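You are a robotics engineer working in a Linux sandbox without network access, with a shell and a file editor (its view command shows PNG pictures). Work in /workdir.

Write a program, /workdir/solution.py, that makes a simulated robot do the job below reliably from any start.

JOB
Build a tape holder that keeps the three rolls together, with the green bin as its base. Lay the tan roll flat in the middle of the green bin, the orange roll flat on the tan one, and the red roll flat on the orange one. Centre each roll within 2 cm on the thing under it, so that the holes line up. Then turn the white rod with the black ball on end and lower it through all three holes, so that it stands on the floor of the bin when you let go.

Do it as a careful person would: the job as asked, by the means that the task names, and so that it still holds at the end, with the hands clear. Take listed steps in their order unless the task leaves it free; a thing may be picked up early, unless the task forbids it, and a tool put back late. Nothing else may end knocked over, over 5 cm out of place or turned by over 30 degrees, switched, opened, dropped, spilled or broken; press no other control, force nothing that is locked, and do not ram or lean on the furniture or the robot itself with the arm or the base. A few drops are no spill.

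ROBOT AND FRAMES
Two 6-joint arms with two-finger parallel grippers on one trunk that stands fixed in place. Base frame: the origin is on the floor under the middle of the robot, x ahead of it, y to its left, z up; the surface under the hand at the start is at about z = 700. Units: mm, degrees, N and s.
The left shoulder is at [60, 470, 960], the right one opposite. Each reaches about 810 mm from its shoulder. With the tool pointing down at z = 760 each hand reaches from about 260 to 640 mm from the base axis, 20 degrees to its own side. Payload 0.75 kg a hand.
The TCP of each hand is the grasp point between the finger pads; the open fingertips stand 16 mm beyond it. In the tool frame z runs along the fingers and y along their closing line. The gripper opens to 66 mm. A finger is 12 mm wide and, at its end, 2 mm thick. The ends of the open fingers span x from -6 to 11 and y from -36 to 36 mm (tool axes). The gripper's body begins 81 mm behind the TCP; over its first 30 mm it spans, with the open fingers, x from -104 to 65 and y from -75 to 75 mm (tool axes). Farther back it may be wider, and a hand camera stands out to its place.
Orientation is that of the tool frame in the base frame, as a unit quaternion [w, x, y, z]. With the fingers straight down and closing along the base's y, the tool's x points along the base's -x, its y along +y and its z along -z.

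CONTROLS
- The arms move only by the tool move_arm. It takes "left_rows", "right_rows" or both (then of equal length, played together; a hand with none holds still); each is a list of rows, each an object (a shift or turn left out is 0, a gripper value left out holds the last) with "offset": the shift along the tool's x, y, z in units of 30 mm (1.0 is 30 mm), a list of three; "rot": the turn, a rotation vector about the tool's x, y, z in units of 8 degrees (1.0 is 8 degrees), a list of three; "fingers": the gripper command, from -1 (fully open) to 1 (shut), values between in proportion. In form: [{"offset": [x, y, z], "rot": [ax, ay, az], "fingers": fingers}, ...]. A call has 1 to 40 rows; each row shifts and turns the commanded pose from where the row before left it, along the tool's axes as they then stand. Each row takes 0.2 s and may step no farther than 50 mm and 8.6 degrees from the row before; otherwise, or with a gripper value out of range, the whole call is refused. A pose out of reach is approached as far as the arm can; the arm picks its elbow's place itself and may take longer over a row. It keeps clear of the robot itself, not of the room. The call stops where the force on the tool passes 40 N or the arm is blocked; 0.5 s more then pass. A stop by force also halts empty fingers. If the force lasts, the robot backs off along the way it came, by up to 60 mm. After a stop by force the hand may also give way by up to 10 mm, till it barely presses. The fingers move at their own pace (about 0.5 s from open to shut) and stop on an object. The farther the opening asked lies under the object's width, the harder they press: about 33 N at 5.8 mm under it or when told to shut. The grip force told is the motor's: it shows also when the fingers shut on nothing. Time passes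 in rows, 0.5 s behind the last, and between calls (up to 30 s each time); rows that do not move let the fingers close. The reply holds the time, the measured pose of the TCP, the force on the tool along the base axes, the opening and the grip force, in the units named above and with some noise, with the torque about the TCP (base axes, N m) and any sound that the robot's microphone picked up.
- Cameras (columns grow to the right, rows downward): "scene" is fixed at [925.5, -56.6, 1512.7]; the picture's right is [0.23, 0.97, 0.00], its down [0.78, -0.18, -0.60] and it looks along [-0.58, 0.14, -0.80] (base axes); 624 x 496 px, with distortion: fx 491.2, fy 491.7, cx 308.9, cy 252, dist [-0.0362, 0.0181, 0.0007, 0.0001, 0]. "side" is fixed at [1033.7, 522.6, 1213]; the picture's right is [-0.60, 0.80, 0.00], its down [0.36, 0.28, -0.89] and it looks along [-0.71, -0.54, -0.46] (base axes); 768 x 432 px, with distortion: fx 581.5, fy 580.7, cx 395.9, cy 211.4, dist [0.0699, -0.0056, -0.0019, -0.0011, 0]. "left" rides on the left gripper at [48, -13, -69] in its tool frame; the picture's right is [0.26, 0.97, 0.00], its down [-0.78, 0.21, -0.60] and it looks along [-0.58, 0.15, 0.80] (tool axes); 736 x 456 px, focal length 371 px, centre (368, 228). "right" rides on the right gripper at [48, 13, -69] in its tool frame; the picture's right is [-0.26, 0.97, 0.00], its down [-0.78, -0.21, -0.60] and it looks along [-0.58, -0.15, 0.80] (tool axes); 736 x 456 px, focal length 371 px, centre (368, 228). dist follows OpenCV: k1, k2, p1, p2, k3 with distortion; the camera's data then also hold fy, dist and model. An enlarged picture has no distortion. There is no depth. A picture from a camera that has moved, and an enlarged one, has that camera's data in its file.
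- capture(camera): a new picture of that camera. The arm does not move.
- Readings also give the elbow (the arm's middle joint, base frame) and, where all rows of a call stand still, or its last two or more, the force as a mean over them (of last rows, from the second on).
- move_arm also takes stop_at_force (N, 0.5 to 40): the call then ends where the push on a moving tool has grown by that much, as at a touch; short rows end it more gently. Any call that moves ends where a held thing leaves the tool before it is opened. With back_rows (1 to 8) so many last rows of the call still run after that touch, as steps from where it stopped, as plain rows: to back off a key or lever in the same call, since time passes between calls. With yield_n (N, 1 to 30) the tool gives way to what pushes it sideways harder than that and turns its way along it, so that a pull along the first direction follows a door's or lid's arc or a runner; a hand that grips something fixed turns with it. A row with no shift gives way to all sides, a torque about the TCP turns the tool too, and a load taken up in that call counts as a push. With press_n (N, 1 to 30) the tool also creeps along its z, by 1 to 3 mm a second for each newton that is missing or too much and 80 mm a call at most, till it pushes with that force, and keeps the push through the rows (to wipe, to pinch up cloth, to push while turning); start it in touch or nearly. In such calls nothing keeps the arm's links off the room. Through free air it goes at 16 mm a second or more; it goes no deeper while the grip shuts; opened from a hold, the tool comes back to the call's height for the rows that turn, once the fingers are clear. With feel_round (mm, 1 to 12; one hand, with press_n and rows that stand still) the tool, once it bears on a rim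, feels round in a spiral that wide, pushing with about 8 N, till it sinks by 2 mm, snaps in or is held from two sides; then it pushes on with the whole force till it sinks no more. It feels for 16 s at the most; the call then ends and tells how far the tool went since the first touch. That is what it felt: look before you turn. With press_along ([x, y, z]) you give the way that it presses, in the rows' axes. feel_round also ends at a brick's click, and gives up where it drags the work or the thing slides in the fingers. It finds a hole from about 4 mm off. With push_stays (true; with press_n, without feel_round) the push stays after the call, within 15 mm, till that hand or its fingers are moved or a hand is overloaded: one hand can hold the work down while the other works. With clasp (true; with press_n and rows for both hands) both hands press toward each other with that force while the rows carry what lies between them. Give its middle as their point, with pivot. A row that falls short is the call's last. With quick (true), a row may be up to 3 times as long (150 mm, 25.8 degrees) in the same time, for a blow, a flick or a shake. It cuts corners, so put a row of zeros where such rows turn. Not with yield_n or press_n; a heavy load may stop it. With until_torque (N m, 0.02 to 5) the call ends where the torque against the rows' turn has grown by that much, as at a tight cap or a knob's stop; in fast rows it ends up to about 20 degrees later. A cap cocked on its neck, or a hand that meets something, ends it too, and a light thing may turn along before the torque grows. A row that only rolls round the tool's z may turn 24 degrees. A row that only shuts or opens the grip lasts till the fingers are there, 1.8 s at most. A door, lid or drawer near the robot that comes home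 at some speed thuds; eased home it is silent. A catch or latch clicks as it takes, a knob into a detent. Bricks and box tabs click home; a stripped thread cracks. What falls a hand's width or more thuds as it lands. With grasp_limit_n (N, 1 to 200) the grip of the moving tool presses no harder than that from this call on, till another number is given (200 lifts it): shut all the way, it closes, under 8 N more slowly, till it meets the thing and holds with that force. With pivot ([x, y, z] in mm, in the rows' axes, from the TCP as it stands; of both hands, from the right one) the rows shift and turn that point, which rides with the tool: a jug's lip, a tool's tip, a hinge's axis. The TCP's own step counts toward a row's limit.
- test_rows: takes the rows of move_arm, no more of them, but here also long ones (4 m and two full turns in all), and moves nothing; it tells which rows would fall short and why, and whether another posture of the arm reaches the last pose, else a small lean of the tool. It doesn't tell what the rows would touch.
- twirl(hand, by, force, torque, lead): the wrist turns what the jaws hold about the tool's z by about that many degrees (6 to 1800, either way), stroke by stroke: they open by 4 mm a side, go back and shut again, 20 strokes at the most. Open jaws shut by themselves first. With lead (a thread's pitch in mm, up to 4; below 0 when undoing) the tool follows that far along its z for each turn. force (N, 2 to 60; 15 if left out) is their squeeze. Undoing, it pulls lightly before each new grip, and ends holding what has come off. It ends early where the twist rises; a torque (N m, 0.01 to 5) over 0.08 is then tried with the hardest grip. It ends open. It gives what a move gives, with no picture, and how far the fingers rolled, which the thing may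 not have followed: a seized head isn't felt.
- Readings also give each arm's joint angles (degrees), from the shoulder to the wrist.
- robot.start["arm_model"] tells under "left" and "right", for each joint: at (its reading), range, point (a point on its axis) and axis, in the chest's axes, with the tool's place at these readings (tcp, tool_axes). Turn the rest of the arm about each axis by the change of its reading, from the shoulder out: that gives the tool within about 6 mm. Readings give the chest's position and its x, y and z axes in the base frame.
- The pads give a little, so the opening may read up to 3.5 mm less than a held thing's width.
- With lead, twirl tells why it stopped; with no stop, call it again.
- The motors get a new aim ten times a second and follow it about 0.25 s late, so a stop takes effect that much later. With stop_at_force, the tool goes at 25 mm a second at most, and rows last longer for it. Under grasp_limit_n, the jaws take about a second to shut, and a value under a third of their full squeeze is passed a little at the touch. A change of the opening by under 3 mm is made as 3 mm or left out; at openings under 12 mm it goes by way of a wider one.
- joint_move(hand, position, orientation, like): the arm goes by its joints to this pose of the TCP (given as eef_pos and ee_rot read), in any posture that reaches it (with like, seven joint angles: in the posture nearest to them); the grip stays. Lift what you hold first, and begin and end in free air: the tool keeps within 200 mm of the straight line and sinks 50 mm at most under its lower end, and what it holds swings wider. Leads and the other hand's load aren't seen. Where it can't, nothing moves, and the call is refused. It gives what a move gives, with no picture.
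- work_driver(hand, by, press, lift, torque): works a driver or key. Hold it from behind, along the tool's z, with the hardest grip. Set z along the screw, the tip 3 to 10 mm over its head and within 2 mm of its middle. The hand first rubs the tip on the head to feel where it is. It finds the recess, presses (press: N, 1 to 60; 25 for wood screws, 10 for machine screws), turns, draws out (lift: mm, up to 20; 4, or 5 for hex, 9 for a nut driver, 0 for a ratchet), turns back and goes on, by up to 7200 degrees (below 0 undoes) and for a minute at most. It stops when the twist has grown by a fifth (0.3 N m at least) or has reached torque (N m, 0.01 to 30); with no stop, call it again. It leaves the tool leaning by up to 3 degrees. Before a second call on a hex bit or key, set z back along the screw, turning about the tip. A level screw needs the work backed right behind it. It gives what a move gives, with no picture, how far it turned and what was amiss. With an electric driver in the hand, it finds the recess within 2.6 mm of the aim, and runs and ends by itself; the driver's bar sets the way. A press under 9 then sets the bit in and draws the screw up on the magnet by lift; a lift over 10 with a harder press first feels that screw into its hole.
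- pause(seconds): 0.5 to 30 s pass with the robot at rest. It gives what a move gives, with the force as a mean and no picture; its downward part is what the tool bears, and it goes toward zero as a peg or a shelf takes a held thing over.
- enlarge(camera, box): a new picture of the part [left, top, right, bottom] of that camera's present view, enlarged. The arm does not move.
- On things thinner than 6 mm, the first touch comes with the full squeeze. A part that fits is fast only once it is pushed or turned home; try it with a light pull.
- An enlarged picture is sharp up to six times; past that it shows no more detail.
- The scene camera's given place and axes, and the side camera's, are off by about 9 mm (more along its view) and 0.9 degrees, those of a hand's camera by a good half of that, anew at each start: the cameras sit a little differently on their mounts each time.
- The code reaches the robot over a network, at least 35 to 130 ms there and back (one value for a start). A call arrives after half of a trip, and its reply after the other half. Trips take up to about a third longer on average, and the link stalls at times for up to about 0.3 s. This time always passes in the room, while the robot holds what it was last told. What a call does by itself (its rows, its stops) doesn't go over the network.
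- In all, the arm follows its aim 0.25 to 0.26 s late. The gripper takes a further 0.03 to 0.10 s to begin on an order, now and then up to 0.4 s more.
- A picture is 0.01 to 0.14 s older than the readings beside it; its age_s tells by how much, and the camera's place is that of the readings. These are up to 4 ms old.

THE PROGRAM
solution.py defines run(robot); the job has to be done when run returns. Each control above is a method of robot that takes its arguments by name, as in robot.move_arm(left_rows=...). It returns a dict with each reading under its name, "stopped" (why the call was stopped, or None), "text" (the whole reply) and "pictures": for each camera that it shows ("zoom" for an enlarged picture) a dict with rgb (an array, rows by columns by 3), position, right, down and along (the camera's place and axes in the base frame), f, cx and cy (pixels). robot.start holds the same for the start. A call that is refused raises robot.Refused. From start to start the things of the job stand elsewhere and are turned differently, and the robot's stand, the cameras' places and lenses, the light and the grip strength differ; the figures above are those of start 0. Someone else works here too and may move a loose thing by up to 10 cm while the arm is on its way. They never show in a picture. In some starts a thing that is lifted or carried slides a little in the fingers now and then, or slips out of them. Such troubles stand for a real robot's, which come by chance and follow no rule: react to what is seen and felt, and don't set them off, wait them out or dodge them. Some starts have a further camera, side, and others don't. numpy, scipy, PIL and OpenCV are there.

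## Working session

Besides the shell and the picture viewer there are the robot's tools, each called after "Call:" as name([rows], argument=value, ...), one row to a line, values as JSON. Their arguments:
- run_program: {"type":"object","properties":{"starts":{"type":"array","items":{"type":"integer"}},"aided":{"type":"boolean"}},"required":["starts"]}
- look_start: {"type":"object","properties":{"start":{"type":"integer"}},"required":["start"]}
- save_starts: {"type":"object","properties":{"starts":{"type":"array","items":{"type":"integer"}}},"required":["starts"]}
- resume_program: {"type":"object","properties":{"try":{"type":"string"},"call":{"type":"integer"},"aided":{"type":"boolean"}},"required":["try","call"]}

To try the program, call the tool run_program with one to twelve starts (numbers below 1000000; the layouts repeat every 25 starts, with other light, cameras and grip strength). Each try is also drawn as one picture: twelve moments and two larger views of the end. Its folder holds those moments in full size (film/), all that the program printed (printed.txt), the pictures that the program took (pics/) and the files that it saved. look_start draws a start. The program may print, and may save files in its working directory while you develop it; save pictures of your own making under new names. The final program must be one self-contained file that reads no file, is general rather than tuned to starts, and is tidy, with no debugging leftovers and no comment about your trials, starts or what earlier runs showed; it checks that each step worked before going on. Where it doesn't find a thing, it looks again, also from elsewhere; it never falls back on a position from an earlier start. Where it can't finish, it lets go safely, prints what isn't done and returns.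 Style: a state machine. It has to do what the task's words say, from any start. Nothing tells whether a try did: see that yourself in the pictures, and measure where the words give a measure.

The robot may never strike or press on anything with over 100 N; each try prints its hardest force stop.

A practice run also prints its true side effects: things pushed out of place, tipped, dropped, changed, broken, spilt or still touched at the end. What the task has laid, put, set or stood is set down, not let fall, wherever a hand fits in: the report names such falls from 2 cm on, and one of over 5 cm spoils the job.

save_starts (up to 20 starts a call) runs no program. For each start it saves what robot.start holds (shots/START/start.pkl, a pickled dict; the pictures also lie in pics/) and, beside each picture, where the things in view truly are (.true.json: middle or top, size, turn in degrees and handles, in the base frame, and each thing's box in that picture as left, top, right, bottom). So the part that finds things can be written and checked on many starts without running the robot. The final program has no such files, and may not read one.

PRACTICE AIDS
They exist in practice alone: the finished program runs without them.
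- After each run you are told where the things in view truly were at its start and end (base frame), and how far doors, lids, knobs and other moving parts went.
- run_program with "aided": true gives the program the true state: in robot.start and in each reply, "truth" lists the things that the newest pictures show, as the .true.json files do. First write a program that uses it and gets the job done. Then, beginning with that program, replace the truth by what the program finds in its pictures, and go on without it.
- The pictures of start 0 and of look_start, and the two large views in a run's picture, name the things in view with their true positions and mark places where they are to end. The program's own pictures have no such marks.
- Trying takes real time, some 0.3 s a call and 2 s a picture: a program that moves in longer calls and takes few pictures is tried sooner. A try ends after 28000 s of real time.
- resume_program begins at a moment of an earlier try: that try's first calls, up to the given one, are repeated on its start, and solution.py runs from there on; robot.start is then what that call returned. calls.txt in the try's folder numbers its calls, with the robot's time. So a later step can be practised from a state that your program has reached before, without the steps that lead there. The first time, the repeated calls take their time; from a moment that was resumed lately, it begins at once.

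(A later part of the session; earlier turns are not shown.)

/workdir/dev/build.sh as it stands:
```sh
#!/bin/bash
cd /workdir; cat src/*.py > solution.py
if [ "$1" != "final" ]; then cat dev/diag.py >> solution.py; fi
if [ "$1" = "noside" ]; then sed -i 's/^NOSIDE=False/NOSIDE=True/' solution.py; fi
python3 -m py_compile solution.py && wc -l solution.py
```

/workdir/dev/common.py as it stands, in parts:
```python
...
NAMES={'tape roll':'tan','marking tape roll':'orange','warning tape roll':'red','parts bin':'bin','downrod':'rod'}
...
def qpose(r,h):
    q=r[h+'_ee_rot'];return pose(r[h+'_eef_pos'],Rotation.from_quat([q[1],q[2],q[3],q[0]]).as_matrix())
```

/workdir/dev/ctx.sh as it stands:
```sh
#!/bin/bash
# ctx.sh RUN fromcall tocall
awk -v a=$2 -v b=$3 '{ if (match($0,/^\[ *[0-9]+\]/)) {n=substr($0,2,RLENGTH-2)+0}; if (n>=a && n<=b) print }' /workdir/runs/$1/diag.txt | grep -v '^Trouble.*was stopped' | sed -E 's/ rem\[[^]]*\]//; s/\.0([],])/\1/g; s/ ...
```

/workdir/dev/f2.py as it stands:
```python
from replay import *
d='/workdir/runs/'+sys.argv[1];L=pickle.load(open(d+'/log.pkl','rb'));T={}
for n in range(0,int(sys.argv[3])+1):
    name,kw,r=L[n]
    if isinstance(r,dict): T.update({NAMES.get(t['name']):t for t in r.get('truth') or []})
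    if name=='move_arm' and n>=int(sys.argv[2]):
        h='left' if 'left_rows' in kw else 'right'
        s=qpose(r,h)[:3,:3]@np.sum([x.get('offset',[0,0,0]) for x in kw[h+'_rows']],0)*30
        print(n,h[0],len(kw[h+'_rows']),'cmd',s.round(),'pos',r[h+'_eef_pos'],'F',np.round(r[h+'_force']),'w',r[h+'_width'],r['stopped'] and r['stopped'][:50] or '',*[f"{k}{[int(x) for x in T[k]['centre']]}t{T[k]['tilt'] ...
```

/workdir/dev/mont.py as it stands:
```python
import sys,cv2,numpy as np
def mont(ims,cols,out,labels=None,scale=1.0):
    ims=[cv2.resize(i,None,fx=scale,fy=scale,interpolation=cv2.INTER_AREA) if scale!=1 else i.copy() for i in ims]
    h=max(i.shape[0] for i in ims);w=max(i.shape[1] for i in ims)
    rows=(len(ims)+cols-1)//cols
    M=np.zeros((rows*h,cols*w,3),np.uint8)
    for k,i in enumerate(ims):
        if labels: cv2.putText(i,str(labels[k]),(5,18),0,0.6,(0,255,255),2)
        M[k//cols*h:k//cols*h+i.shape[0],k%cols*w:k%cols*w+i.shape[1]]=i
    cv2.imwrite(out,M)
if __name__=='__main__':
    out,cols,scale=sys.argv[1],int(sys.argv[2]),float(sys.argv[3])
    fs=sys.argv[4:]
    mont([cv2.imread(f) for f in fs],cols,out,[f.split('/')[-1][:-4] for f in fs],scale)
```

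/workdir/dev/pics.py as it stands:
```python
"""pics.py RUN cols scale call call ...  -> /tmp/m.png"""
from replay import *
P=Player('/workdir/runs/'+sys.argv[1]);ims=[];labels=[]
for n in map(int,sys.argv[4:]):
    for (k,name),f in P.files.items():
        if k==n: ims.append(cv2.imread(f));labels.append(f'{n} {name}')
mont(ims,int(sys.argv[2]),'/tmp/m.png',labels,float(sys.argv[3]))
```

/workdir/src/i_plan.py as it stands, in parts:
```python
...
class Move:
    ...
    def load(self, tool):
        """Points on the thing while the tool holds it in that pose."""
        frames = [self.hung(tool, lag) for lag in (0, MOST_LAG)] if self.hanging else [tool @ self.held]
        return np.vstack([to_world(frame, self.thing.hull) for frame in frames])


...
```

Call:
run_program(starts=[2,11], aided=true)

```text
start 2: the program ran to its end; ended at 371 s after 309 calls; force stops 0; side effects: none; picture: runs/025_start2/film.png
truly, at the start (base frame, mm): tape roll middle [379.0, 184.0, 724.0], turned -48.0 degrees; first green parts bin top [368.0, -39.0, 706.0], turned -102.0 degrees; marking tape roll middle [367.0, -300.0, 725.0], turned -89.0 degrees; warning tape roll middle [625.0, -288.0, 724.0], turned 0.0 degrees; downrod middle [569.0, 204.0, 721.0], turned 153.0 degrees; parts bin middle [368.0, -39.0, 730.0], turned -102.0 degrees
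truly, at the end (base frame, mm): tape roll middle [363.0, -32.0, 730.0], turned -100.0 degrees; marking tape roll middle [361.0, -30.0, 779.0], turned 8.0 degrees; warning tape roll middle [362.0, -30.0, 828.0], turned 47.0 degrees; downrod middle [362.0, -30.0, 806.0], turned 158.0 degrees
The scene is set
The tape holder is built.
cpu 71 s True

start 11: the program ran to its end; ended at 343 s after 290 calls; force stops 0; side effects: none; picture: runs/025_start11/film.png
truly, at the start (base frame, mm): tape roll middle [344.0, 288.0, 724.0], turned 106.0 degrees; first green parts bin top [344.0, 70.0, 706.0], turned -91.0 degrees; marking tape roll middle [418.0, -220.0, 725.0], turned -14.0 degrees; warning tape roll middle [552.0, -67.0, 724.0], turned -175.0 degrees; downrod middle [571.0, 242.0, 721.0], turned -92.0 degrees; parts bin middle [344.0, 70.0, 730.0], turned -91.0 degrees
truly, at the end (base frame, mm): tape roll middle [337.0, 80.0, 730.0], turned -96.0 degrees; first green parts bin top [338.0, 68.0, 706.0], turned -90.0 degrees; marking tape roll middle [336.0, 71.0, 779.0], turned -126.0 degrees; warning tape roll middle [337.0, 76.0, 828.0], turned -132.0 degrees; downrod middle [333.0, 83.0, 806.0], turned 110.0 degrees
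The scene is set
The tape holder is built.
cpu 67 s True
```

```bash
cd /workdir && dev/build.sh; dev/ctx.sh 025_start2 50 125 | cut -c1-220; echo; dev/ctx.sh 025_start11 48 290 | cut -c1-220
```

```text
2066 solution.py
[55] survey ->PLAN gauge[-1.1 -1.3] tan[-2.7 0.2 0.4] orange[1.7 -0.1 0] red[1.6 1.7 0] rod[-1.1 1.4 0] holder 1
[55] plan ->APPROACH tan roll left spot [388 216] pick[370 -27 0 -5]
[65] approach->GRASP w65.8 tool[387.8 314.5 841.2] off[-1.6 -0.8 1.4 3.9 -1.4 -0.6] true[398 313 752] tilt90 est-true[-2.9 0.3 0.6] tilt89.9
 probe w47.8 phase0.3
[69] grasp ->LIFT w47.8 tool[393.9 313.3 796] true[398 313 752] tilt90 est-true[-2.9 0.4 0.5] tilt89.8 phase0.3
[71] lift ->CARRY w47.8 tool[392.9 313.9 828] true[396 313 785] tilt90 est-true[-2.1 1.4 -0.4] tilt89.9 held[2.2 0.2 43.4] ax[-0 -57.3 -0.2]
[78] carry ->ALIGN w47.8 tool[391.9 247.1 823] true[400 212 799] tilt140 est-true[-6.1 102.4 -14.4] tilt89.9 at[400 -33 47 -1] held[2.2 0.2 43.4] ax[-0 -57.3 -0.2]
[85] align ->LOWER w47.8 tool[391 244 813] true[388 212 784] tilt138 est-true[0.2 0.2 -0.1] tilt41.8 inbin[-249.7 -32.6 54] ph-3.0 held[3.2 -1.1 43] ax[-0.5 -57.3 -2]
[93] lower ->RELEASE w47.8 tool[390.4 245.7 782.7] true[390 215 753] tilt138 est-true[-1.2 -1.6 0.4] tilt41.8 inbin[-253 -31.3 23] ph-2.0 held[2.3 0.3 43.5] ax[-0.1 -57.3 -0.1]
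[98] release ->SURVEY w65.8 tool[389.3 289 817.8] true[388 219 750] tilt144 est-true[8.6 -9.2 2.2] tilt33.5 inbin[-256.5 -34.1 20] ph-3.0
[107] survey ->PLAN gauge[-1.1 -1.2] tan[-3.3 9.9 -26] orange[1.8 -0.1 0] red[1.6 1.7 0] rod[-1.3 1.4 0] holder 1
[107] plan ->APPROACH tan roll left pick[445 64 0 -0]
[113] approach->GRASP w43.7 tool[428.7 221 774.3] off[-0.7 -0.5 1.1 2.8 -1 1.1] true[388 219 750] tilt144 est-true[-3.5 9.8 -26] tilt0.0
 probe w15.8 phase-0.5
[116] grasp ->LIFT w15.8 tool[430.7 218.1 729.9] true[389 221 724] tilt180 est-true[-4.5 7.2 0] tilt0.0 phase-0.5
[118] lift ->CARRY w15.8 tool[427.3 221.9 762.4] true[386 226 757] tilt179 est-true[-2.7 -0.6 0.8] tilt1.2 held[-3 -44 5.1] ax[0.1 0.4 -57.3]

[49] survey ->PLAN gauge[-1.3 1.5] tan[-1 0.5 0.4] orange[0.9 0.3 0] red[0.4 0.8 0] rod[-0.7 1 0] holder 1
[49] plan ->APPROACH tan roll left spot [364 384] pick[431 -23 0 0]
[57] approach->GRASP w65.6 tool[473.3 317.4 842.5] off[1.2 -0.5 0.2 -2.8 1 0.4] true[459 316 752] tilt90 est-true[-1.6 0.5 1] tilt89.7
 probe w47.2 phase0.4
[60] grasp ->LIFT w47.2 tool[465.6 316 798] true[459 316 752] tilt90 est-true[-1.6 0.7 1.5] tilt90.0 phase0.4
[62] lift ->CARRY w47.2 tool[462.9 317.7 828.4] true[460 318 782] tilt89 est-true[-2.4 0.5 1.6] tilt89.7 held[1.8 0.6 45.1] ax[0.2 57.3 0]
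[67] carry ->ALIGN w47.2 tool[364.3 349.1 823.7] true[367 383 794] tilt42 est-true[90.6 -64.5 -10.4] tilt89.7 at[329 -22 -47 -0] held[1.8 0.6 45.1] ax[0.2 57.3 0]
[70] align ->LOWER w47.2 tool[366.2 349.1 823.7] true[367 383 794] tilt42 est-true[-2.4 0.1 -0.2] tilt42.1 inbin[-313.4 17.5 64] ph13.0 held[1.6 1 45.2] ax[0.2 57.3 -0.4]
[78] lower ->RELEASE w47.2 tool[363.7 350.7 783.9] true[365 385 754] tilt42 est-true[-2.9 -0.2 0.3] tilt41.9 inbin[-315.3 15.5 24] ph13.0 held[1.7 0.9 45.1] ax[0.2 57.3 -0.3]
[83] release ->SURVEY w65.6 tool[363.6 310.5 820.3] true[370 369 724] tilt0 est-true[-6 16.5 28] tilt40.4 inbin[-299.4 20.8 -6] ph15.0
[90] survey ->PLAN gauge[-1.3 1.5] tan[-1.8 0.1 0] orange[0.9 0.3 0] red[0.4 0.8 0] rod[-0.4 0.8 0] holder 1
[90] plan ->APPROACH tan roll left pick[367 -107 -0 -0]
[98] approach->GRASP w44.4 tool[412.1 372.5 777.4] off[0.7 -0 -0.5 -1.8 1.4 -0.5] true[370 369 724] tilt0 est-true[-1.8 0.1 0] tilt0.0
 probe w18.0 phase-9.0
 probe w18.8 phase14.8
 probe w15.6 phase-0.8
[109] grasp ->LIFT w15.6 tool[412.9 380 732.3] true[370 371 724] tilt0 est-true[-1.8 -1.9 0] tilt0.0 phase-0.8
[111] lift ->CARRY w15.6 tool[408.6 381 762.1] true[366 372 754] tilt1 est-true[-1.5 0.1 0.8] tilt0.6 held[0 44.9 7.6] ax[-0.3 -0.1 -57.3]
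[114] carry ->ALIGN w15.6 tool[354.9 28.8 839.1] true[345 75 825] tilt8 est-true[19.5 297.1 -70.2] tilt0.6 at[533 -73 2 -8] held[0 44.9 7.6] ax[-0.3 -0.1 -57.3]
[121] align ->LOWER w15.6 tool[356.8 26.9 812.7] true[345 70 803] tilt8 est-true[0.1 -0 -0.2] tilt8.1 inbin[-0 1 73] ph0.0 held[-0.1 45.1 7.7] ax[-0.3 -0.1 -57.3]
[129] lower ->RELEASE w15.6 tool[352.7 28.3 738] true[339 71 730] tilt0 est-true[0.5 0.2 0.2] tilt0.2 inbin[-0.9 -3 0] ph1.0 held[-0.1 45 7.7] ax[-0.1 -0.1 -57.3]
[134] release ->SURVEY w26.8 tool[352.7 27.3 792.7] true[340 70 730] tilt0 est-true[-0.4 -0 0.3] tilt0.0 inbin[-2 -2 0] ph1.0
[139] survey ->PLAN gauge[-1.4 1.4] tan[-0.6 0.1 0.3] orange[1 0.5 0] red[0.6 0.7 0] rod[0.1 1.3 0] holder 2
[139] plan ->APPROACH orange roll right pick[478 -61 0 0]
[151] approach->GRASP w44.0 tool[462.9 -215.6 778] off[-0.6 0.7 -1.3 0 1.8 -0.8] true[418 -220 725] tilt0 est-true[1.2 -0 0] tilt0.0
 probe w15.6 phase-1.0
[154] grasp ->LIFT w15.6 tool[465.1 -217.7 732.7] true[419 -218 725] tilt0 est-true[0.1 -2.1 0] tilt0.0 phase-1.0
[156] lift ->CARRY w15.6 tool[460.6 -217.6 764.1] true[415 -217 756] tilt1 est-true[1.2 -1 1.5] tilt1.4 held[0.1 44.3 7] ax[-0.5 -0.6 -57.3]
[161] carry ->ALIGN w15.6 tool[324.3 27.7 830.3] true[338 68 823] tilt8 est-true[78.2 -286 -65.5] tilt1.4 at[563 81 -2 -8] held[0.1 44.3 7] ax[-0.5 -0.6 -57.3]
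[168] align ->LOWER w15.6 tool[323.5 27.7 816] true[339 69 810] tilt8 est-true[-0.1 0.1 -0.2] tilt7.9 inbin[-0.9 -3 80] ph1.0 held[-0.4 43.9 8.1] ax[-0.1 0.2 -57.3]
[176] lower ->RELEASE w15.6 tool[320.5 29.2 786.8] true[336 71 779] tilt0 est-true[-1 -0.1 0.1] tilt0.1 inbin[-3 -2 49] ph0.0 held[-0.5 44.2 7.4] ax[-1.4 -0.4 -57.3]
[181] release ->SURVEY w26.8 tool[320.2 30.7 841] true[336 71 779] tilt0 est-true[-0.2 -0.5 0.3] tilt0.0 inbin[-3 -2 49] ph0.0
[188] survey ->PLAN gauge[-1.1 1.2] tan[-0.9 -0.2 0.3] orange[-0.2 -0.3 0.3] red[0.6 0.6 0] rod[-0.2 1.1 0] holder 3
[188] plan ->APPROACH red roll right pick[601 132 -0 10]
[196] approach->GRASP w44.0 tool[507 -77.5 781.5] off[-0.7 1.3 -2.6 0.6 2.6 -1.1] true[552 -67 724] tilt0 est-true[0.6 0.7 0] tilt0.0
 probe w18.8 phase13.2
 probe w15.6 phase0.1
[202] grasp ->LIFT w15.6 tool[509.4 -57.1 735.3] true[551 -70 725] tilt1 est-true[1.6 3.7 -1] tilt0.0 phase0.1
[204] lift ->CARRY w15.6 tool[506.8 -57.4 762.5] true[548 -71 751] tilt0 est-true[0.4 1 -0.5] tilt1.0 held[-1.4 43.6 11.3] ax[9.2 0.2 -56.6]
[211] carry ->ALIGN w15.6 tool[299.2 50.5 878.9] true[336 69 866] tilt1 est-true[212.4 -139 -115.5] tilt1.0 at[572 125 -0 9] held[-1.4 43.6 11.3] ax[9.2 0.2 -56.6]
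[218] align ->LOWER w15.6 tool[298.5 54.6 872.1] true[337 77 861] tilt1 est-true[-0.6 -0.4 0.1] tilt0.6 inbin[-9 -1 131] ph-6.0 held[-1.5 43.7 11.3] ax[9.3 -0 -56.5]
[226] lower ->RELEASE w15.6 tool[298.9 53.5 838.9] true[337 76 828] tilt0 est-true[-0.4 -0 0.1] tilt0.2 inbin[-8 -1 98] ph-6.0 held[-1.1 43.9 10.7] ax[9 -0.2 -56.6]
[231] release ->SURVEY w33.6 tool[303.3 45.2 892.2] true[337 76 828] tilt0 est-true[-0.5 -0 0.3] tilt0.0 inbin[-8 -1 98] ph-6.0
[236] survey ->PLAN gauge[-1.2 1.1] tan[-0.9 -0.2 0.3] orange[-0.2 -0.7 0.3] red[-0.4 -0.2 0.3] rod[-0.3 1 0] holder 4
[236] plan ->APPROACH rod left pick[593 -119 8 -0]
[244] approach->GRASP w55.6 tool[562.3 166.7 767.6] off[0.9 -0.1 -0.4 -1.4 0.9 -0.2] true[571 242 721] tilt0 est-true[-0.3 1 0] tilt0.0
[249] grasp ->LIFT w40.4 tool[570.4 164.5 727.7] true[572 241 721] tilt0 est-true[-1.3 2 0] tilt0.0
[250] lift ->UPEND w39.2 tool[568.4 244.4 907.6] true[577 248 820] tilt86 est-true[-6.3 -5 -99] tilt0.0 hang11 ball[5 -0 3.6]
[254] upend ->CARRY w38.8 tool[460.4 294.4 924.1] true[450 302 838] tilt82 est-true[1.3 1.3 -0.2] tilt81.9 at[439 -150 -0 -5] hang3 ball[-2.9 0.6 5.1]
[259] carry ->ALIGN w38.8 tool[335.7 69.4 1072.2] true[336 70 984] tilt90 est-true[115.3 233.3 -146.2] tilt81.9 at[488 -145 2 4] hang3 ball[-2.9 0.6 5.1]
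[262] align ->LOWER w38.8 tool[335 69.5 1069.4] true[336 70 984] tilt90 est-true[-1 1.9 -1.7] tilt89.8 inbin[-2 -2 254] ph11.0 hang3 ball[-2.7 0.5 5]
[279] lower ->RELEASE w38.8 tool[337.2 72.5 893.2] true[336 78 807] tilt88 est-true[1.7 -2.8 -1] tilt89.5 inbin[-10 -2 77] ph-12.0 hang1 ball[-2.6 0.3 5.1]
[285] release ->SURVEY w56.8 tool[337.5 74 949.3] true[333 83 806] tilt90 est-true[1.6 -3.4 -1.4] tilt86.5 inbin[-15 -5 76] ph7.0
The tape holder is built.
[290] survey ->DONE gauge[-1.3 1.1] tan[-0.9 -0.2 0.3] orange[-0.2 -0.7 0.3] red[-0.5 -0.3 0.3] rod[1.2 -3.1 -1.6] holder 5
```

```bash
cd /workdir/dev && python3 f2.py 025_start11 160 182 orange tan bin; echo; python3 f2.py 021_start12 70 95 orange tan bin
```

```text
165 r 3 cmd [  1.  -1. -18.] pos [321.1, 32.5, 817.5] F [1. 4. 3.] w 15.6  orange[339, 69, 810]t8y-126 tan[340, 70, 730]t0y-90 bin[342, 68, 730]t0y-91
169 r 13 cmd [ -4.   2. -23.] pos [318.2, 33.6, 789.1] F [-12. -25.   2.] w 15.6  orange[336, 70, 781]t2y-126 tan[336, 70, 730]t0y-90 bin[338, 68, 730]t0y-90
173 r 3 cmd [-0.  0. -3.] pos [318.9, 34.2, 787.7] F [ -9. -19.   2.] w 15.6  orange[336, 71, 779]t0y-126 tan[336, 70, 730]t0y-90 bin[338, 68, 730]t0y-90
177 r 1 cmd [0. 0. 0.] pos [319.3, 34.6, 787.9] F [-10. -22.   1.] w 26.8  orange[336, 71, 779]t0y-126 tan[337, 80, 730]t0y-96 bin[338, 68, 730]t0y-90
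178 r 7 cmd [-1.  8. 79.] pos [317.8, 35.9, 841.8] F [-0. -2. -8.] w 26.8  orange[336, 71, 779]t0y-126 tan[337, 80, 730]t0y-96 bin[338, 68, 730]t0y-90
182 r 39 cmd [ -14. -603.  155.] pos [314.1, -562.8, 1001.4] F [13. -3.  2.] w 66.0  orange[336, 71, 779]t0y-126 tan[337, 80, 730]t0y-96 bin[338, 68, 730]t0y-90

73 r 4 cmd [  5.  -9. -21.] pos [387.6, -9.0, 820.1] F [3. 4. 4.] w 15.6  orange[378, -44, 810]t8y-11 tan[376, -44, 730]t0y-90 bin[379, -44, 730]t0y-90
76 r 13 cmd [ -7.   3. -23.] pos [382.2, -9.7, 791.3] F [-12. -15.   2.] w 15.6  orange[372, -46, 780]t1y-11 tan[371, -44, 730]t0y-90 bin[374, -44, 730]t0y-89
79 r 3 cmd [-0. -1. -6.] pos [382.8, -9.4, 789.6] F [-10. -13.   5.] w 15.6  orange[373, -46, 779]t0y-11 tan[371, -44, 730]t0y-90 bin[374, -44, 730]t0y-89
80 r 2 cmd [-3. -3. -6.] pos [382.8, -9.4, 789.6] F [-13. -18.   7.] w 15.6  orange[373, -46, 779]t0y-11 tan[371, -44, 730]t0y-90 bin[374, -44, 730]t0y-89
83 r 5 cmd [ 6. -4. -5.] pos [385.5, -9.9, 787.7] F [-12. -13.  10.] w 16.0  orange[372, -45, 779]t0y-16 tan[370, -59, 730]t0y-75 bin[369, -46, 730]t0y-87
84 r 2 cmd [-0. -4. -5.] pos [385.8, -10.1, 787.6] F [ 9. 18. 15.] w 15.6  orange[372, -45, 779]t0y-16 tan[370, -59, 730]t0y-75 bin[369, -46, 730]t0y-87
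87 r 3 cmd [ 4.  0. 18.] pos [385.7, -13.9, 787.4] F [12. 22.  3.] w 15.8  orange[373, -49, 779]t0y-15 tan[371, -59, 730]t0y-75 bin[370, -46, 730]t0y-87
88 r 2 cmd [ -4.  -8. -30.] pos [386.2, -14.2, 786.8] F [-6. -2. 22.] w 15.8  orange[373, -49, 779]t0y-15 tan[371, -59, 730]t0y-75 bin[370, -46, 730]t0y-87
91 r 1 cmd [0. 0. 0.] pos [387.4, -25.7, 763.6] F [3. 5. 6.] w 26.8  orange[372, -55, 779]t0y-15 tan[371, -63, 730]t0y-75 bin[370, -46, 730]t0y-87
92 r 7 cmd [-0. 12. 82.] pos [384.7, -23.2, 818.8] F [ 5.  7. -7.] w 26.8  orange[371, -58, 779]t0y-15 tan[371, -63, 730]t0y-75 bin[370, -46, 730]t0y-87
95 r 30 cmd [  24. -412.  158.] pos [328.8, -435.6, 1009.3] F [12.  1.  2.] w 65.8  orange[371, -58, 779]t0y-15 tan[371, -63, 730]t0y-75 bin[370, -46, 730]t0y-87
```

```bash
cd /workdir/dev && python3 - <<'EOF'
import pickle,numpy as np
from common import *
for r,a,b in (('025_start11',165,179),('021_start12',73,86)):
    L=pickle.load(open(f'/workdir/runs/{r}/log.pkl','rb'));print(r)
    for n,(name,kw,rep) in enumerate(L[:b]):
        if n<a or not isinstance(rep,dict): continue
        t=[(NAMES[t['name']],t['centre'],t['yaw'],t['tilt']) for t in rep.get('truth') or [] if t['name'] in('tape roll','marking tape roll','parts bin')]
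        rot=''
        if name=='move_arm': rot=(qpose(rep,'right')[:3,:3]@np.sum([x.get('rot',[0,0,0]) for x in kw['right_rows']],0)*8).round(1)
        print(n,name,rep.get('time'),rot,t)
EOF
python3 pics.py 025_start11 3 0.8 170 171 172 174 175 176 179 180 181; cp /tmp/m.png /tmp/m1.png
```

```text
025_start11
165 move_arm 195.3 [ 0.2 -0.2  0.2] [('tan', [340.0, 70.0, 730.0], -90.0, 0), ('orange', [339.0, 69.0, 810.0], -126.0, 8), ('bin', [342.0, 68.0, 730.0], -91.0, 0)]
166 capture None  [('tan', [340.0, 70.0, 730.0], -90.0, 0), ('orange', [339.0, 69.0, 810.0], -126.0, 8), ('bin', [342.0, 68.0, 730.0], -91.0, 0)]
167 enlarge None  [('tan', [340.0, 70.0, 730.0], -90.0, 0), ('orange', [339.0, 69.0, 810.0], -126.0, 8), ('bin', [342.0, 68.0, 730.0], -91.0, 0)]
168 enlarge None  [('tan', [340.0, 70.0, 730.0], -90.0, 0), ('orange', [339.0, 69.0, 810.0], -126.0, 8), ('bin', [342.0, 68.0, 730.0], -91.0, 0)]
169 move_arm 200.4 [ 0.7  4.9 -0.1] [('tan', [336.0, 70.0, 730.0], -90.0, 0), ('orange', [336.0, 70.0, 781.0], -126.0, 2), ('bin', [338.0, 68.0, 730.0], -90.0, 0)]
170 capture None  [('tan', [336.0, 70.0, 730.0], -90.0, 0), ('orange', [336.0, 70.0, 781.0], -126.0, 2), ('bin', [338.0, 68.0, 730.0], -90.0, 0)]
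171 enlarge None  [('tan', [336.0, 70.0, 730.0], -90.0, 0), ('orange', [336.0, 70.0, 781.0], -126.0, 2), ('bin', [338.0, 68.0, 730.0], -90.0, 0)]
172 enlarge None  [('tan', [336.0, 70.0, 730.0], -90.0, 0), ('orange', [336.0, 70.0, 781.0], -126.0, 2), ('bin', [338.0, 68.0, 730.0], -90.0, 0)]
173 move_arm 203.3 [-0.6  2.  -0. ] [('tan', [336.0, 70.0, 730.0], -90.0, 0), ('orange', [336.0, 71.0, 779.0], -126.0, 0), ('bin', [338.0, 68.0, 730.0], -90.0, 0)]
174 capture None  [('tan', [336.0, 70.0, 730.0], -90.0, 0), ('orange', [336.0, 71.0, 779.0], -126.0, 0), ('bin', [338.0, 68.0, 730.0], -90.0, 0)]
175 enlarge None  [('tan', [336.0, 70.0, 730.0], -90.0, 0), ('orange', [336.0, 71.0, 779.0], -126.0, 0), ('bin', [338.0, 68.0, 730.0], -90.0, 0)]
176 enlarge None  [('tan', [336.0, 70.0, 730.0], -90.0, 0), ('orange', [336.0, 71.0, 779.0], -126.0, 0), ('bin', [338.0, 68.0, 730.0], -90.0, 0)]
177 move_arm 206.2 [0. 0. 0.] [('tan', [337.0, 80.0, 730.0], -96.0, 0), ('orange', [336.0, 71.0, 779.0], -126.0, 0), ('bin', [338.0, 68.0, 730.0], -90.0, 0)]
178 move_arm 208.2 [ 2.2 -1.1  0.2] [('tan', [337.0, 80.0, 730.0], -96.0, 0), ('orange', [336.0, 71.0, 779.0], -126.0, 0), ('bin', [338.0, 68.0, 730.0], -90.0, 0)]
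021_start12
73 move_arm 103.6 [ 0.2 -0.4 -0.7] [('tan', [376.0, -44.0, 730.0], -90.0, 0), ('orange', [378.0, -44.0, 810.0], -11.0, 8), ('bin', [379.0, -44.0, 730.0], -90.0, 0)]
74 capture None  [('tan', [376.0, -44.0, 730.0], -90.0, 0), ('orange', [378.0, -44.0, 809.0], -11.0, 8), ('bin', [379.0, -44.0, 730.0], -90.0, 0)]
75 enlarge None  [('tan', [376.0, -44.0, 730.0], -90.0, 0), ('orange', [378.0, -44.0, 809.0], -11.0, 8), ('bin', [379.0, -44.0, 730.0], -90.0, 0)]
76 move_arm 108.6 [1.2 5.1 0.1] [('tan', [371.0, -44.0, 730.0], -90.0, 0), ('orange', [372.0, -46.0, 780.0], -11.0, 1), ('bin', [374.0, -44.0, 730.0], -89.0, 0)]
77 capture None  [('tan', [371.0, -44.0, 730.0], -90.0, 0), ('orange', [372.0, -46.0, 780.0], -11.0, 1), ('bin', [374.0, -44.0, 730.0], -89.0, 0)]
78 enlarge None  [('tan', [371.0, -44.0, 730.0], -90.0, 0), ('orange', [372.0, -46.0, 780.0], -11.0, 1), ('bin', [374.0, -44.0, 730.0], -89.0, 0)]
79 move_arm 111.8 [-0.8  0.6  0.1] [('tan', [371.0, -44.0, 730.0], -90.0, 0), ('orange', [373.0, -46.0, 779.0], -11.0, 0), ('bin', [374.0, -44.0, 730.0], -89.0, 0)]
80 move_arm 112.8 [-1.1  0.2 -0.1] [('tan', [371.0, -44.0, 730.0], -90.0, 0), ('orange', [373.0, -46.0, 779.0], -11.0, 0), ('bin', [374.0, -44.0, 730.0], -89.0, 0)]
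81 capture None  [('tan', [371.0, -44.0, 730.0], -90.0, 0), ('orange', [373.0, -46.0, 779.0], -11.0, 0), ('bin', [374.0, -44.0, 730.0], -89.0, 0)]
82 enlarge None  [('tan', [371.0, -44.0, 730.0], -90.0, 0), ('orange', [373.0, -46.0, 779.0], -11.0, 0), ('bin', [374.0, -44.0, 730.0], -89.0, 0)]
83 move_arm 116.2 [-0.5 -0.4 -5.1] [('tan', [370.0, -59.0, 730.0], -75.0, 0), ('orange', [372.0, -45.0, 779.0], -16.0, 0), ('bin', [369.0, -46.0, 730.0], -87.0, 0)]
84 move_arm 117.3 [-0.4  0.5  0.2] [('tan', [370.0, -59.0, 730.0], -75.0, 0), ('orange', [372.0, -45.0, 779.0], -16.0, 0), ('bin', [369.0, -46.0, 730.0], -87.0, 0)]
85 capture None  [('tan', [370.0, -59.0, 730.0], -75.0, 0), ('orange', [372.0, -45.0, 779.0], -16.0, 0), ('bin', [369.0, -46.0, 730.0], -87.0, 0)]
```

View /tmp/m1.png

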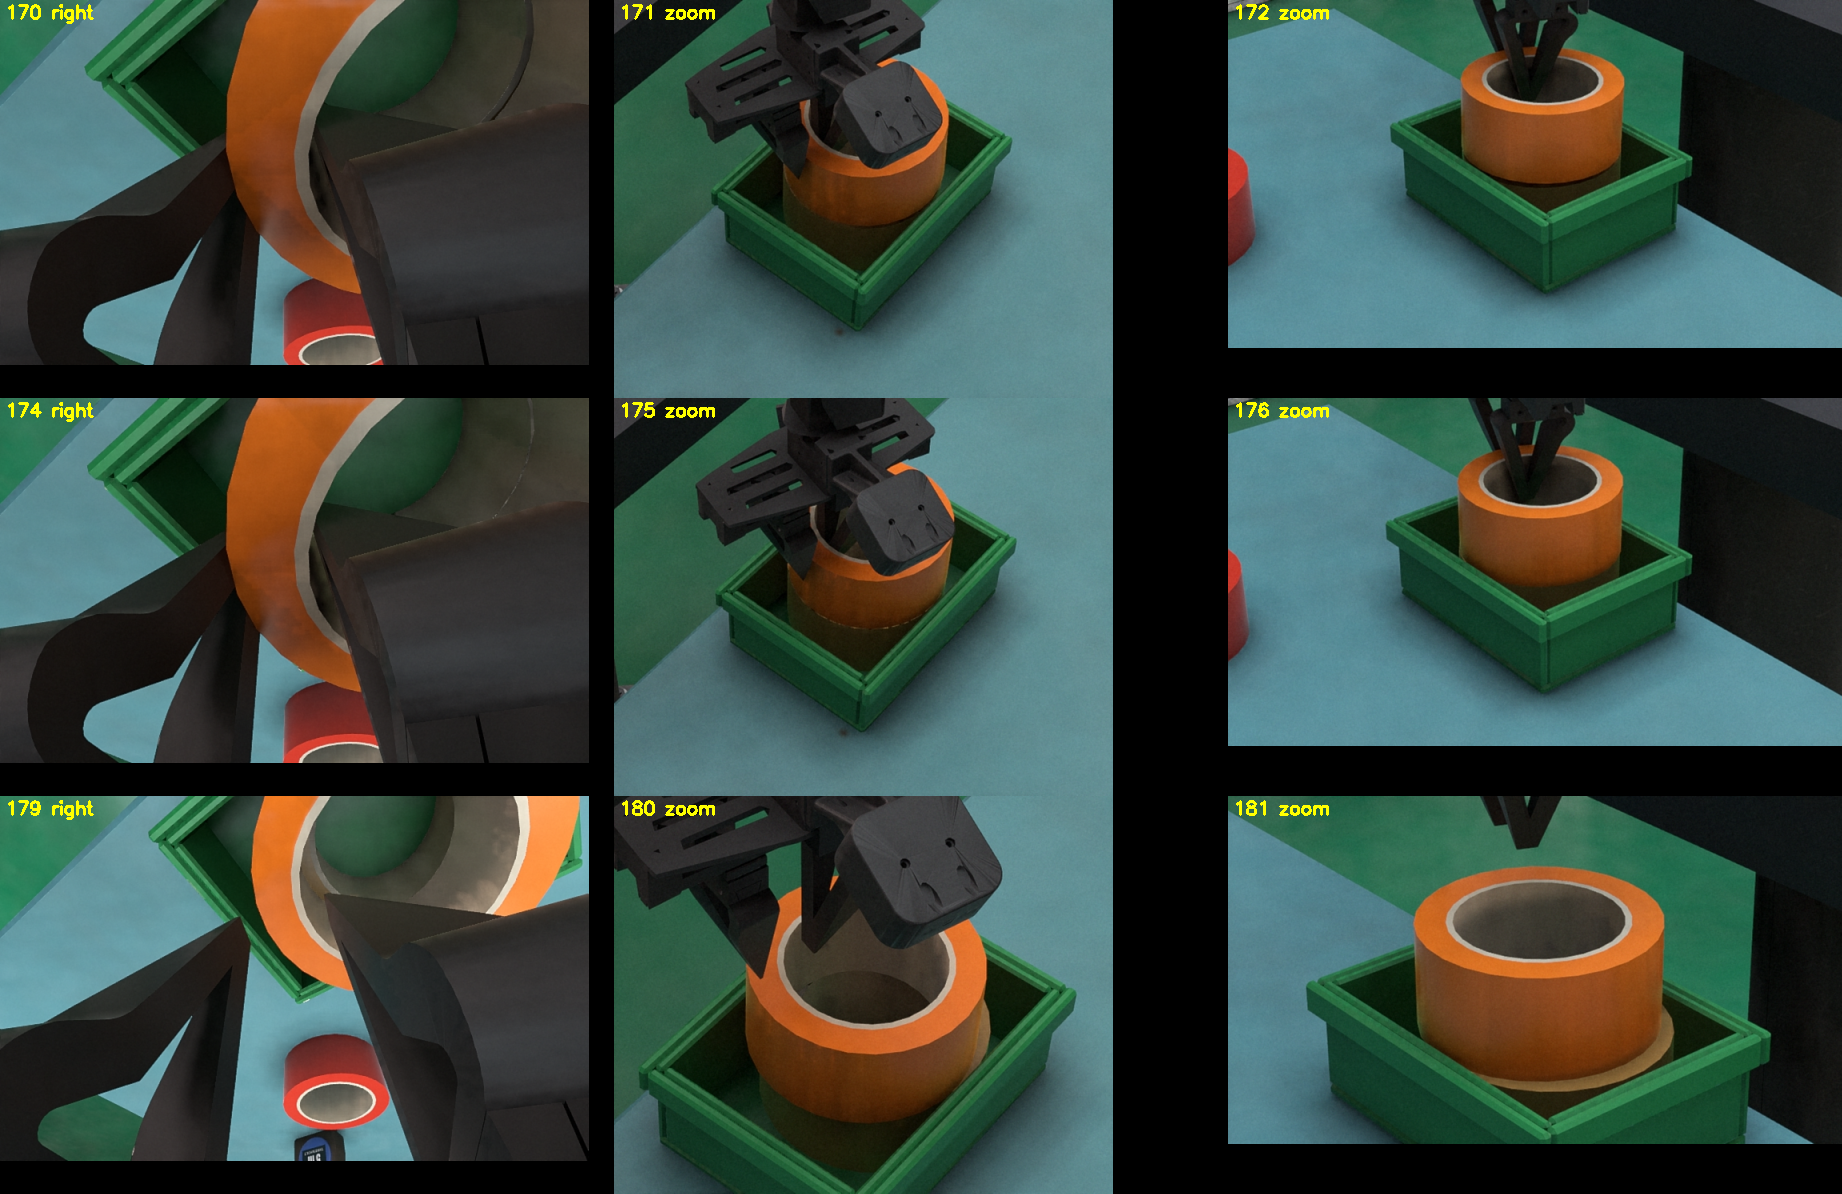

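```bash
cd /workdir && cat dev/build.sh && wc -l src/*.py && ls runs | tail -5
```

```text
#!/bin/bash
cd /workdir; cat src/*.py > solution.py
if [ "$1" != "final" ]; then cat dev/diag.py >> solution.py; fi
if [ "$1" = "noside" ]; then sed -i 's/^NOSIDE=False/NOSIDE=True/' solution.py; fi
python3 -m py_compile solution.py && wc -l solution.py
  122 src/a_geometry.py
  112 src/b_views.py
  269 src/c_things.py
  143 src/d_fit.py
   79 src/e_find.py
   47 src/f_chain.py
  148 src/g_arm.py
  336 src/h_world.py
  405 src/i_plan.py
  314 src/j_job.py
 1975 total
023_start111
024_start11
024_start2
025_start11
025_start2
```

```bash
cd /workdir && cat src/j_job.py
```

```text
# ---------------------------------------------------------------- the job

class State(enum.Enum):
    SURVEY = "park the arms and find the things"
    SEARCH = "look for a missing thing from elsewhere"
    PLAN = "choose the next move"
    APPROACH = "bring the open hand over the thing"
    GRASP = "take hold of it"
    LIFT = "lift it; the rod comes to hang by its ball"
    UPEND = "lean the hand while the rod hangs, then grip hard"
    CARRY = "bring it over its goal"
    ALIGN = "line it up with its goal"
    LOWER = "set it down"
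    RELEASE = "let go and look at it"
    RECOVER = "see what is still in the hand after a trouble"
    SET_ASIDE = "make for the table instead, to take the thing anew"
    SINK = "lower the thing onto whatever is under it"
    WITHDRAW = "open the hand and draw it back"
    GIVE_UP = "let go safely and tell what isn't done"
    DONE = "stop"


class Job:
    MOST_VISITS = collections.defaultdict(lambda: 70, {State.SEARCH: 6, State.RECOVER: 24})
    BLOCKED = 12.0  # An arm that falls this far short on its way down bears on something.
    # A roll has ten flats. How much thicker its wall is in the fingers, by the angle from a flat.
    FLAT_WIDTH, OFF_FLAT, THICKER = 15.7, (0, 2, 4, 8, 13, 18), (0, 0.15, 0.55, 1.8, 2.8, 3.1)

    def __init__(self, robot):
        self.world, self.troubles = World(robot), (Trouble, robot.Refused, ValueError, cv2.error)
        self.arms = [Arm(robot, hand) for hand in HANDS]
        self.parking = {arm: parking_pose(self.world, arm) for arm in self.arms}
        self.move, self.holding, self.failed, self.dead_ends = None, False, [], 0

    def run(self):
        state, visits = State.SURVEY, collections.Counter()
        while state is not State.DONE:
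            visits[state] += 1
            if visits[state] > self.MOST_VISITS[state] or self.dead_ends > 2:
                state = State.GIVE_UP
            try:
                state = getattr(self, state.name.lower())()
            except self.troubles as trouble:
                print(f"Trouble in {state.name}: {trouble}")
                state = State.RECOVER

    def park(self, arm):
        if arm.miss(self.parking[arm]) > 40:
            arm.opening = arm.OPEN
            arm.go(*route(self.world, arm, self.parking[arm]))

    def survey(self):
        self.move = None
        for arm in self.arms:
            self.park(arm)
        self.world.survey()
        if self.world.wanted is None:
            print("The tape holder is built.")
            return State.DONE
        return State.PLAN

    def search(self):
        thing = self.world.wanted
        for arm in self.arms:
            for lookout in lookouts(arm):
                arm.go(*route(self.world, arm, lookout))
                if self.world.look_for(thing, arm):
                    return State.PLAN
            self.park(arm)
        self.dead_ends += 1
        raise Trouble(f"the {thing.name} isn't found")

    def plan(self):
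        thing = self.world.wanted
        if thing is None:
            return State.SURVEY
        if not thing.found:
            return State.SEARCH
        self.move = Planner(self.world, self.arms, self.failed).choose(thing)
        if self.move is None:
            self.dead_ends += 1
            raise Trouble(f"no hand can get at the {thing.name}")
        return State.APPROACH

    def approach(self):
        world, move, arm, thing = self.world, self.move, self.move.arm, self.move.thing
        for other in self.arms:
            if other is not arm:
                self.park(other)
        planned, arm.opening = move.pick, move.opening
        arm.go(*route(world, arm, backed(move.pick, 90 if arm.sighted else 110)))
        world.refresh()
        if np.linalg.norm(difference(move.pick, planned)) > 12:
            return State.PLAN
        world.take_bearings(arm, thing)
        if min(move.rate_pick(), move.choose_drop(move.pick)) == -np.inf:
            return State.PLAN
        arm.go(backed(move.pick, 45), step=15)
        world.take_bearings(arm, thing)
        return State.GRASP

    def grasp(self):
        move, arm = self.move, self.move.arm
        if np.hypot(*to_local(move.pick, arm.tool[:3, 3])[:2]) > 4:
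            arm.settle(backed(move.pick, 45), 3)
        arm.go(move.pick, step=10)
        self.world.take_bearings(arm, move.thing)
        if not arm.settle(move.pick, 2.0) and arm.miss(move.pick) > 5:
            raise Trouble(f"the fingers don't get round the {move.thing.name}")
        self.close()
        if move.grip is WALL and move.thing.tilt < 7:
            self.find_flat()
        return State.LIFT

    def close(self):
        arm, grip = self.move.arm, self.move.grip
        arm.grip(0, grip.force)
        if not grip.least < arm.width < grip.most:
            raise Trouble(f"the fingers have no good hold on the {self.move.thing.name}")

    def check_grip(self):
        if self.move.arm.empty:
            raise Trouble(f"the {self.move.thing.name} has left the fingers")

    def find_flat(self):
        """Shifts the grip round the ring to where the wall is thinnest in the fingers."""
        move, arm = self.move, self.move.arm
        first, angle, widths, flats = move.grasp, 0.0, {}, np.arange(-18, 18, 0.5)
        thinnest = self.FLAT_WIDTH + 0.001 * angle_between(move.pick[:3, 2], -UP) ** 2
        for left in range(5, -1, -1):
            widths[angle] = arm.width - thinnest
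            errors = np.array([width - np.interp(abs(wrap(at - flats, 36)), self.OFF_FLAT, self.THICKER)
                               for at, width in widths.items()])
            flat = flats[np.argmin(np.sum(errors ** 2, axis=0) + 1e-4 * abs(flats))]
            if left == 1:
                flat = min(widths, key=widths.get)
            if abs(wrap(flat - angle, 36)) < 3 or widths[angle] < (0.3 if move.into_bin else 0.8) or not left:
                return
            angle, move.grasp = flat, pose(axes=about_z(flat)) @ first
            arm.grip(arm.width + 16)
            arm.go(move.pick, step=8)
            arm.settle(move.pick, 2.5)
            self.close()

    def lift(self):
        move, way = self.move, self.move.way_up()
        move.thing.found = move.thing.laid = False
        move.thing.handled = self.holding = True
        move.held, move.least_ease = inverse(move.grasp), TIGHTEST
        move.arm.go(*way, step=12)
        if move.hanging:
            self.let_hang()
            return State.UPEND
        self.check_load()
        return State.CARRY

    def check_load(self):
        self.check_grip()
        self.move.held = self.world.measure(self.move.arm, self.move.thing, self.move.guesses())[0]

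    def let_hang(self):
        self.check_grip()
        self.move.held = inverse(self.move.arm.tool) @ self.move.hung(self.move.arm.tool, MOST_LAG / 2)

    def upend(self):
        move, arm = self.move, self.move.arm
        move.hanging, hang = True, move.best_hang()[1]
        upright, lean = move.turning_place(hang), hang + MOST_LAG / 2 * np.sign(hang - move.hang)
        arm.grip(0, move.grip.force)
        arm.go(*route(self.world, arm, upright @ pose(axes=about_y(lean)), move.load), step=20)
        for left in range(3, -1, -1):
            self.let_hang()
            self.check_load()
            if abs(hang - move.hang) < 6 or not left:
                break
            lean = np.clip(lean + hang - move.hang, hang - MOST_LAG, hang + MOST_LAG + 4)
            arm.go(pose(arm.tool[:3, 3], upright[:3, :3] @ about_y(lean)), step=12)
        arm.grip(0)
        move.hanging = False
        return State.CARRY

    def carry(self):
        world, move, arm = self.world, self.move, self.move.arm
        if move.choose_drop(arm.tool) == -np.inf:
            raise Trouble(f"the {move.thing.name} can't be put down as it is held")
        hover = move.way_down()[0]
        arm.go(*route(world, arm, hover, move.load))
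        self.check_grip()
        world.refresh([move.thing])
        if move.spot is None and world.wanted is not move.thing:
            print(f"The {world.wanted.name} is out of place.")
            return State.SET_ASIDE
        return State.ALIGN if apart(move.way_down()[0][:3, 3], hover[:3, 3]) < 15 else State.CARRY

    def observe(self):
        move = self.move
        self.check_grip()
        move.held = self.world.relate(move.arm, move.thing, move.guesses())

    def align(self):
        move, arm = self.move, self.move.arm
        for slack in (1, 1, 1.3, 1.6, 2):
            self.observe()
            if move.rate_drop() == -np.inf:
                return State.CARRY
            hover = move.way_down()[0]
            error = difference(hover, arm.tool)
            if np.hypot(*error[:2]) < 6 * slack and -14 < error[2] < 4 and np.linalg.norm(error[3:]) < 2.5 * slack:
                return State.LOWER
            arm.go(raised(hover, max(-error[2], 0) / 2), hover, step=10)
        raise Trouble(f"the {move.thing.name} can't be lined up")

    def lower(self):
        move, arm, thing = self.move, self.move.arm, self.move.thing
        count = len(move.way_down())
        for stage in [slice(1, -1)] if move.into_bin else [slice(i, i + 1) for i in range(1, count - 1)]:
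            way, arm.push = move.way_down()[stage], 0.0
            self.descend(way)
            aim = way[-1] @ move.held
            if thing.position[2] > aim[2, 3] + 8 or angle_between(thing.axis, aim[:3, :3] @ thing.AXIS) > 6:
                raise Trouble(f"the {thing.name} doesn't follow the hand down")
            if move.grip is BALL and apart(thing.position, move.goal) > 5:
                arm.go(move.way_down()[stage][-1])
        arm.push = 0.0
        for _ in range(3):
            move.yaw -= difference(move.way_down()[-1], arm.tool)[5]  # It isn't twisted as it bears.
            self.descend(move.way_down()[-1:])
            if move.is_down:
                return State.RELEASE
        raise Trouble(f"the {thing.name} doesn't come to rest")

    def descend(self, way):
        arm = self.move.arm
        short = arm.press(*way)
        if short > self.BLOCKED:
            arm.relax()
            arm.go(raised(arm.tool, 10), step=10)
            raise Trouble(f"the {self.move.thing.name} has caught on something")
        if short > 2.5:
            arm.press(way[-1])
        self.observe()

    def release(self):
        move, arm = self.move, self.move.arm
        self.holding = False
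        move.thing.found = move.thing.laid = True
        arm.relax()
        arm.grip(arm.width + (11 if move.into_bin else 18))
        arm.go(backed(arm.tool, 55), step=10)
        self.world.inspect(arm, move.thing)
        return State.SURVEY

    def recover(self):
        move = self.move
        if move is None:
            return State.SURVEY
        move.setbacks += 1
        move.arm.relax()
        if not self.holding:
            self.failed.append(move.pick)
            return State.WITHDRAW if move.setbacks < 4 else State.SURVEY
        if move.setbacks > 5:
            return State.SINK
        move.arm.grip(0)
        if move.arm.empty:
            self.holding = False
            move.thing.laid = (move.arm.tool @ move.held)[2, 3] < move.goal[2] + 18
            return State.WITHDRAW
        if move.hanging and move.setbacks < 3:
            return State.UPEND
        move.hanging = False
        self.check_load()
        if move.setbacks < 3 and move.choose_drop(move.arm.tool) > -np.inf:
            return State.CARRY
        return State.UPEND if move.setbacks < 3 and move.grip is BALL else State.SET_ASIDE

    def set_aside(self):
        self.move.thing.pose = self.move.arm.tool @ self.move.held
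        return State.CARRY if Planner(self.world, self.arms, self.failed).divert(self.move) else State.SINK

    def sink(self):
        move, arm = self.move, self.move.arm
        self.holding, move.thing.laid, move.setbacks = False, True, 0
        for _ in range(16):
            lower = raised(arm.tool, -22)
            hand = to_world(lower, hand_points(arm.width))
            if min(self.world.room(hand), hand[:, 2].min() - TABLE_Z) < 0:
                break
            arm.push = 0.0
            with contextlib.suppress(Trouble):
                if arm.press(lower) > self.BLOCKED:
                    break
        arm.relax()
        return State.WITHDRAW

    def withdraw(self):
        arm = self.move.arm
        arm.grip(arm.opening or self.move.grip.most + 8)
        arm.go(backed(arm.tool, 50), step=10)
        return State.SURVEY

    def give_up(self):
        steps = [self.sink] * self.holding + [self.withdraw] * (self.move is not None)
        for step in steps + [functools.partial(self.park, arm) for arm in self.arms]:
            with contextlib.suppress(*self.troubles):
                step()
        rest = self.world.order[len(self.world.holder):]
        print("Not in place:", ", ".join(thing.name for thing in rest) or "nothing")
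        return State.DONE


def run(robot):
    Job(robot).run()
```

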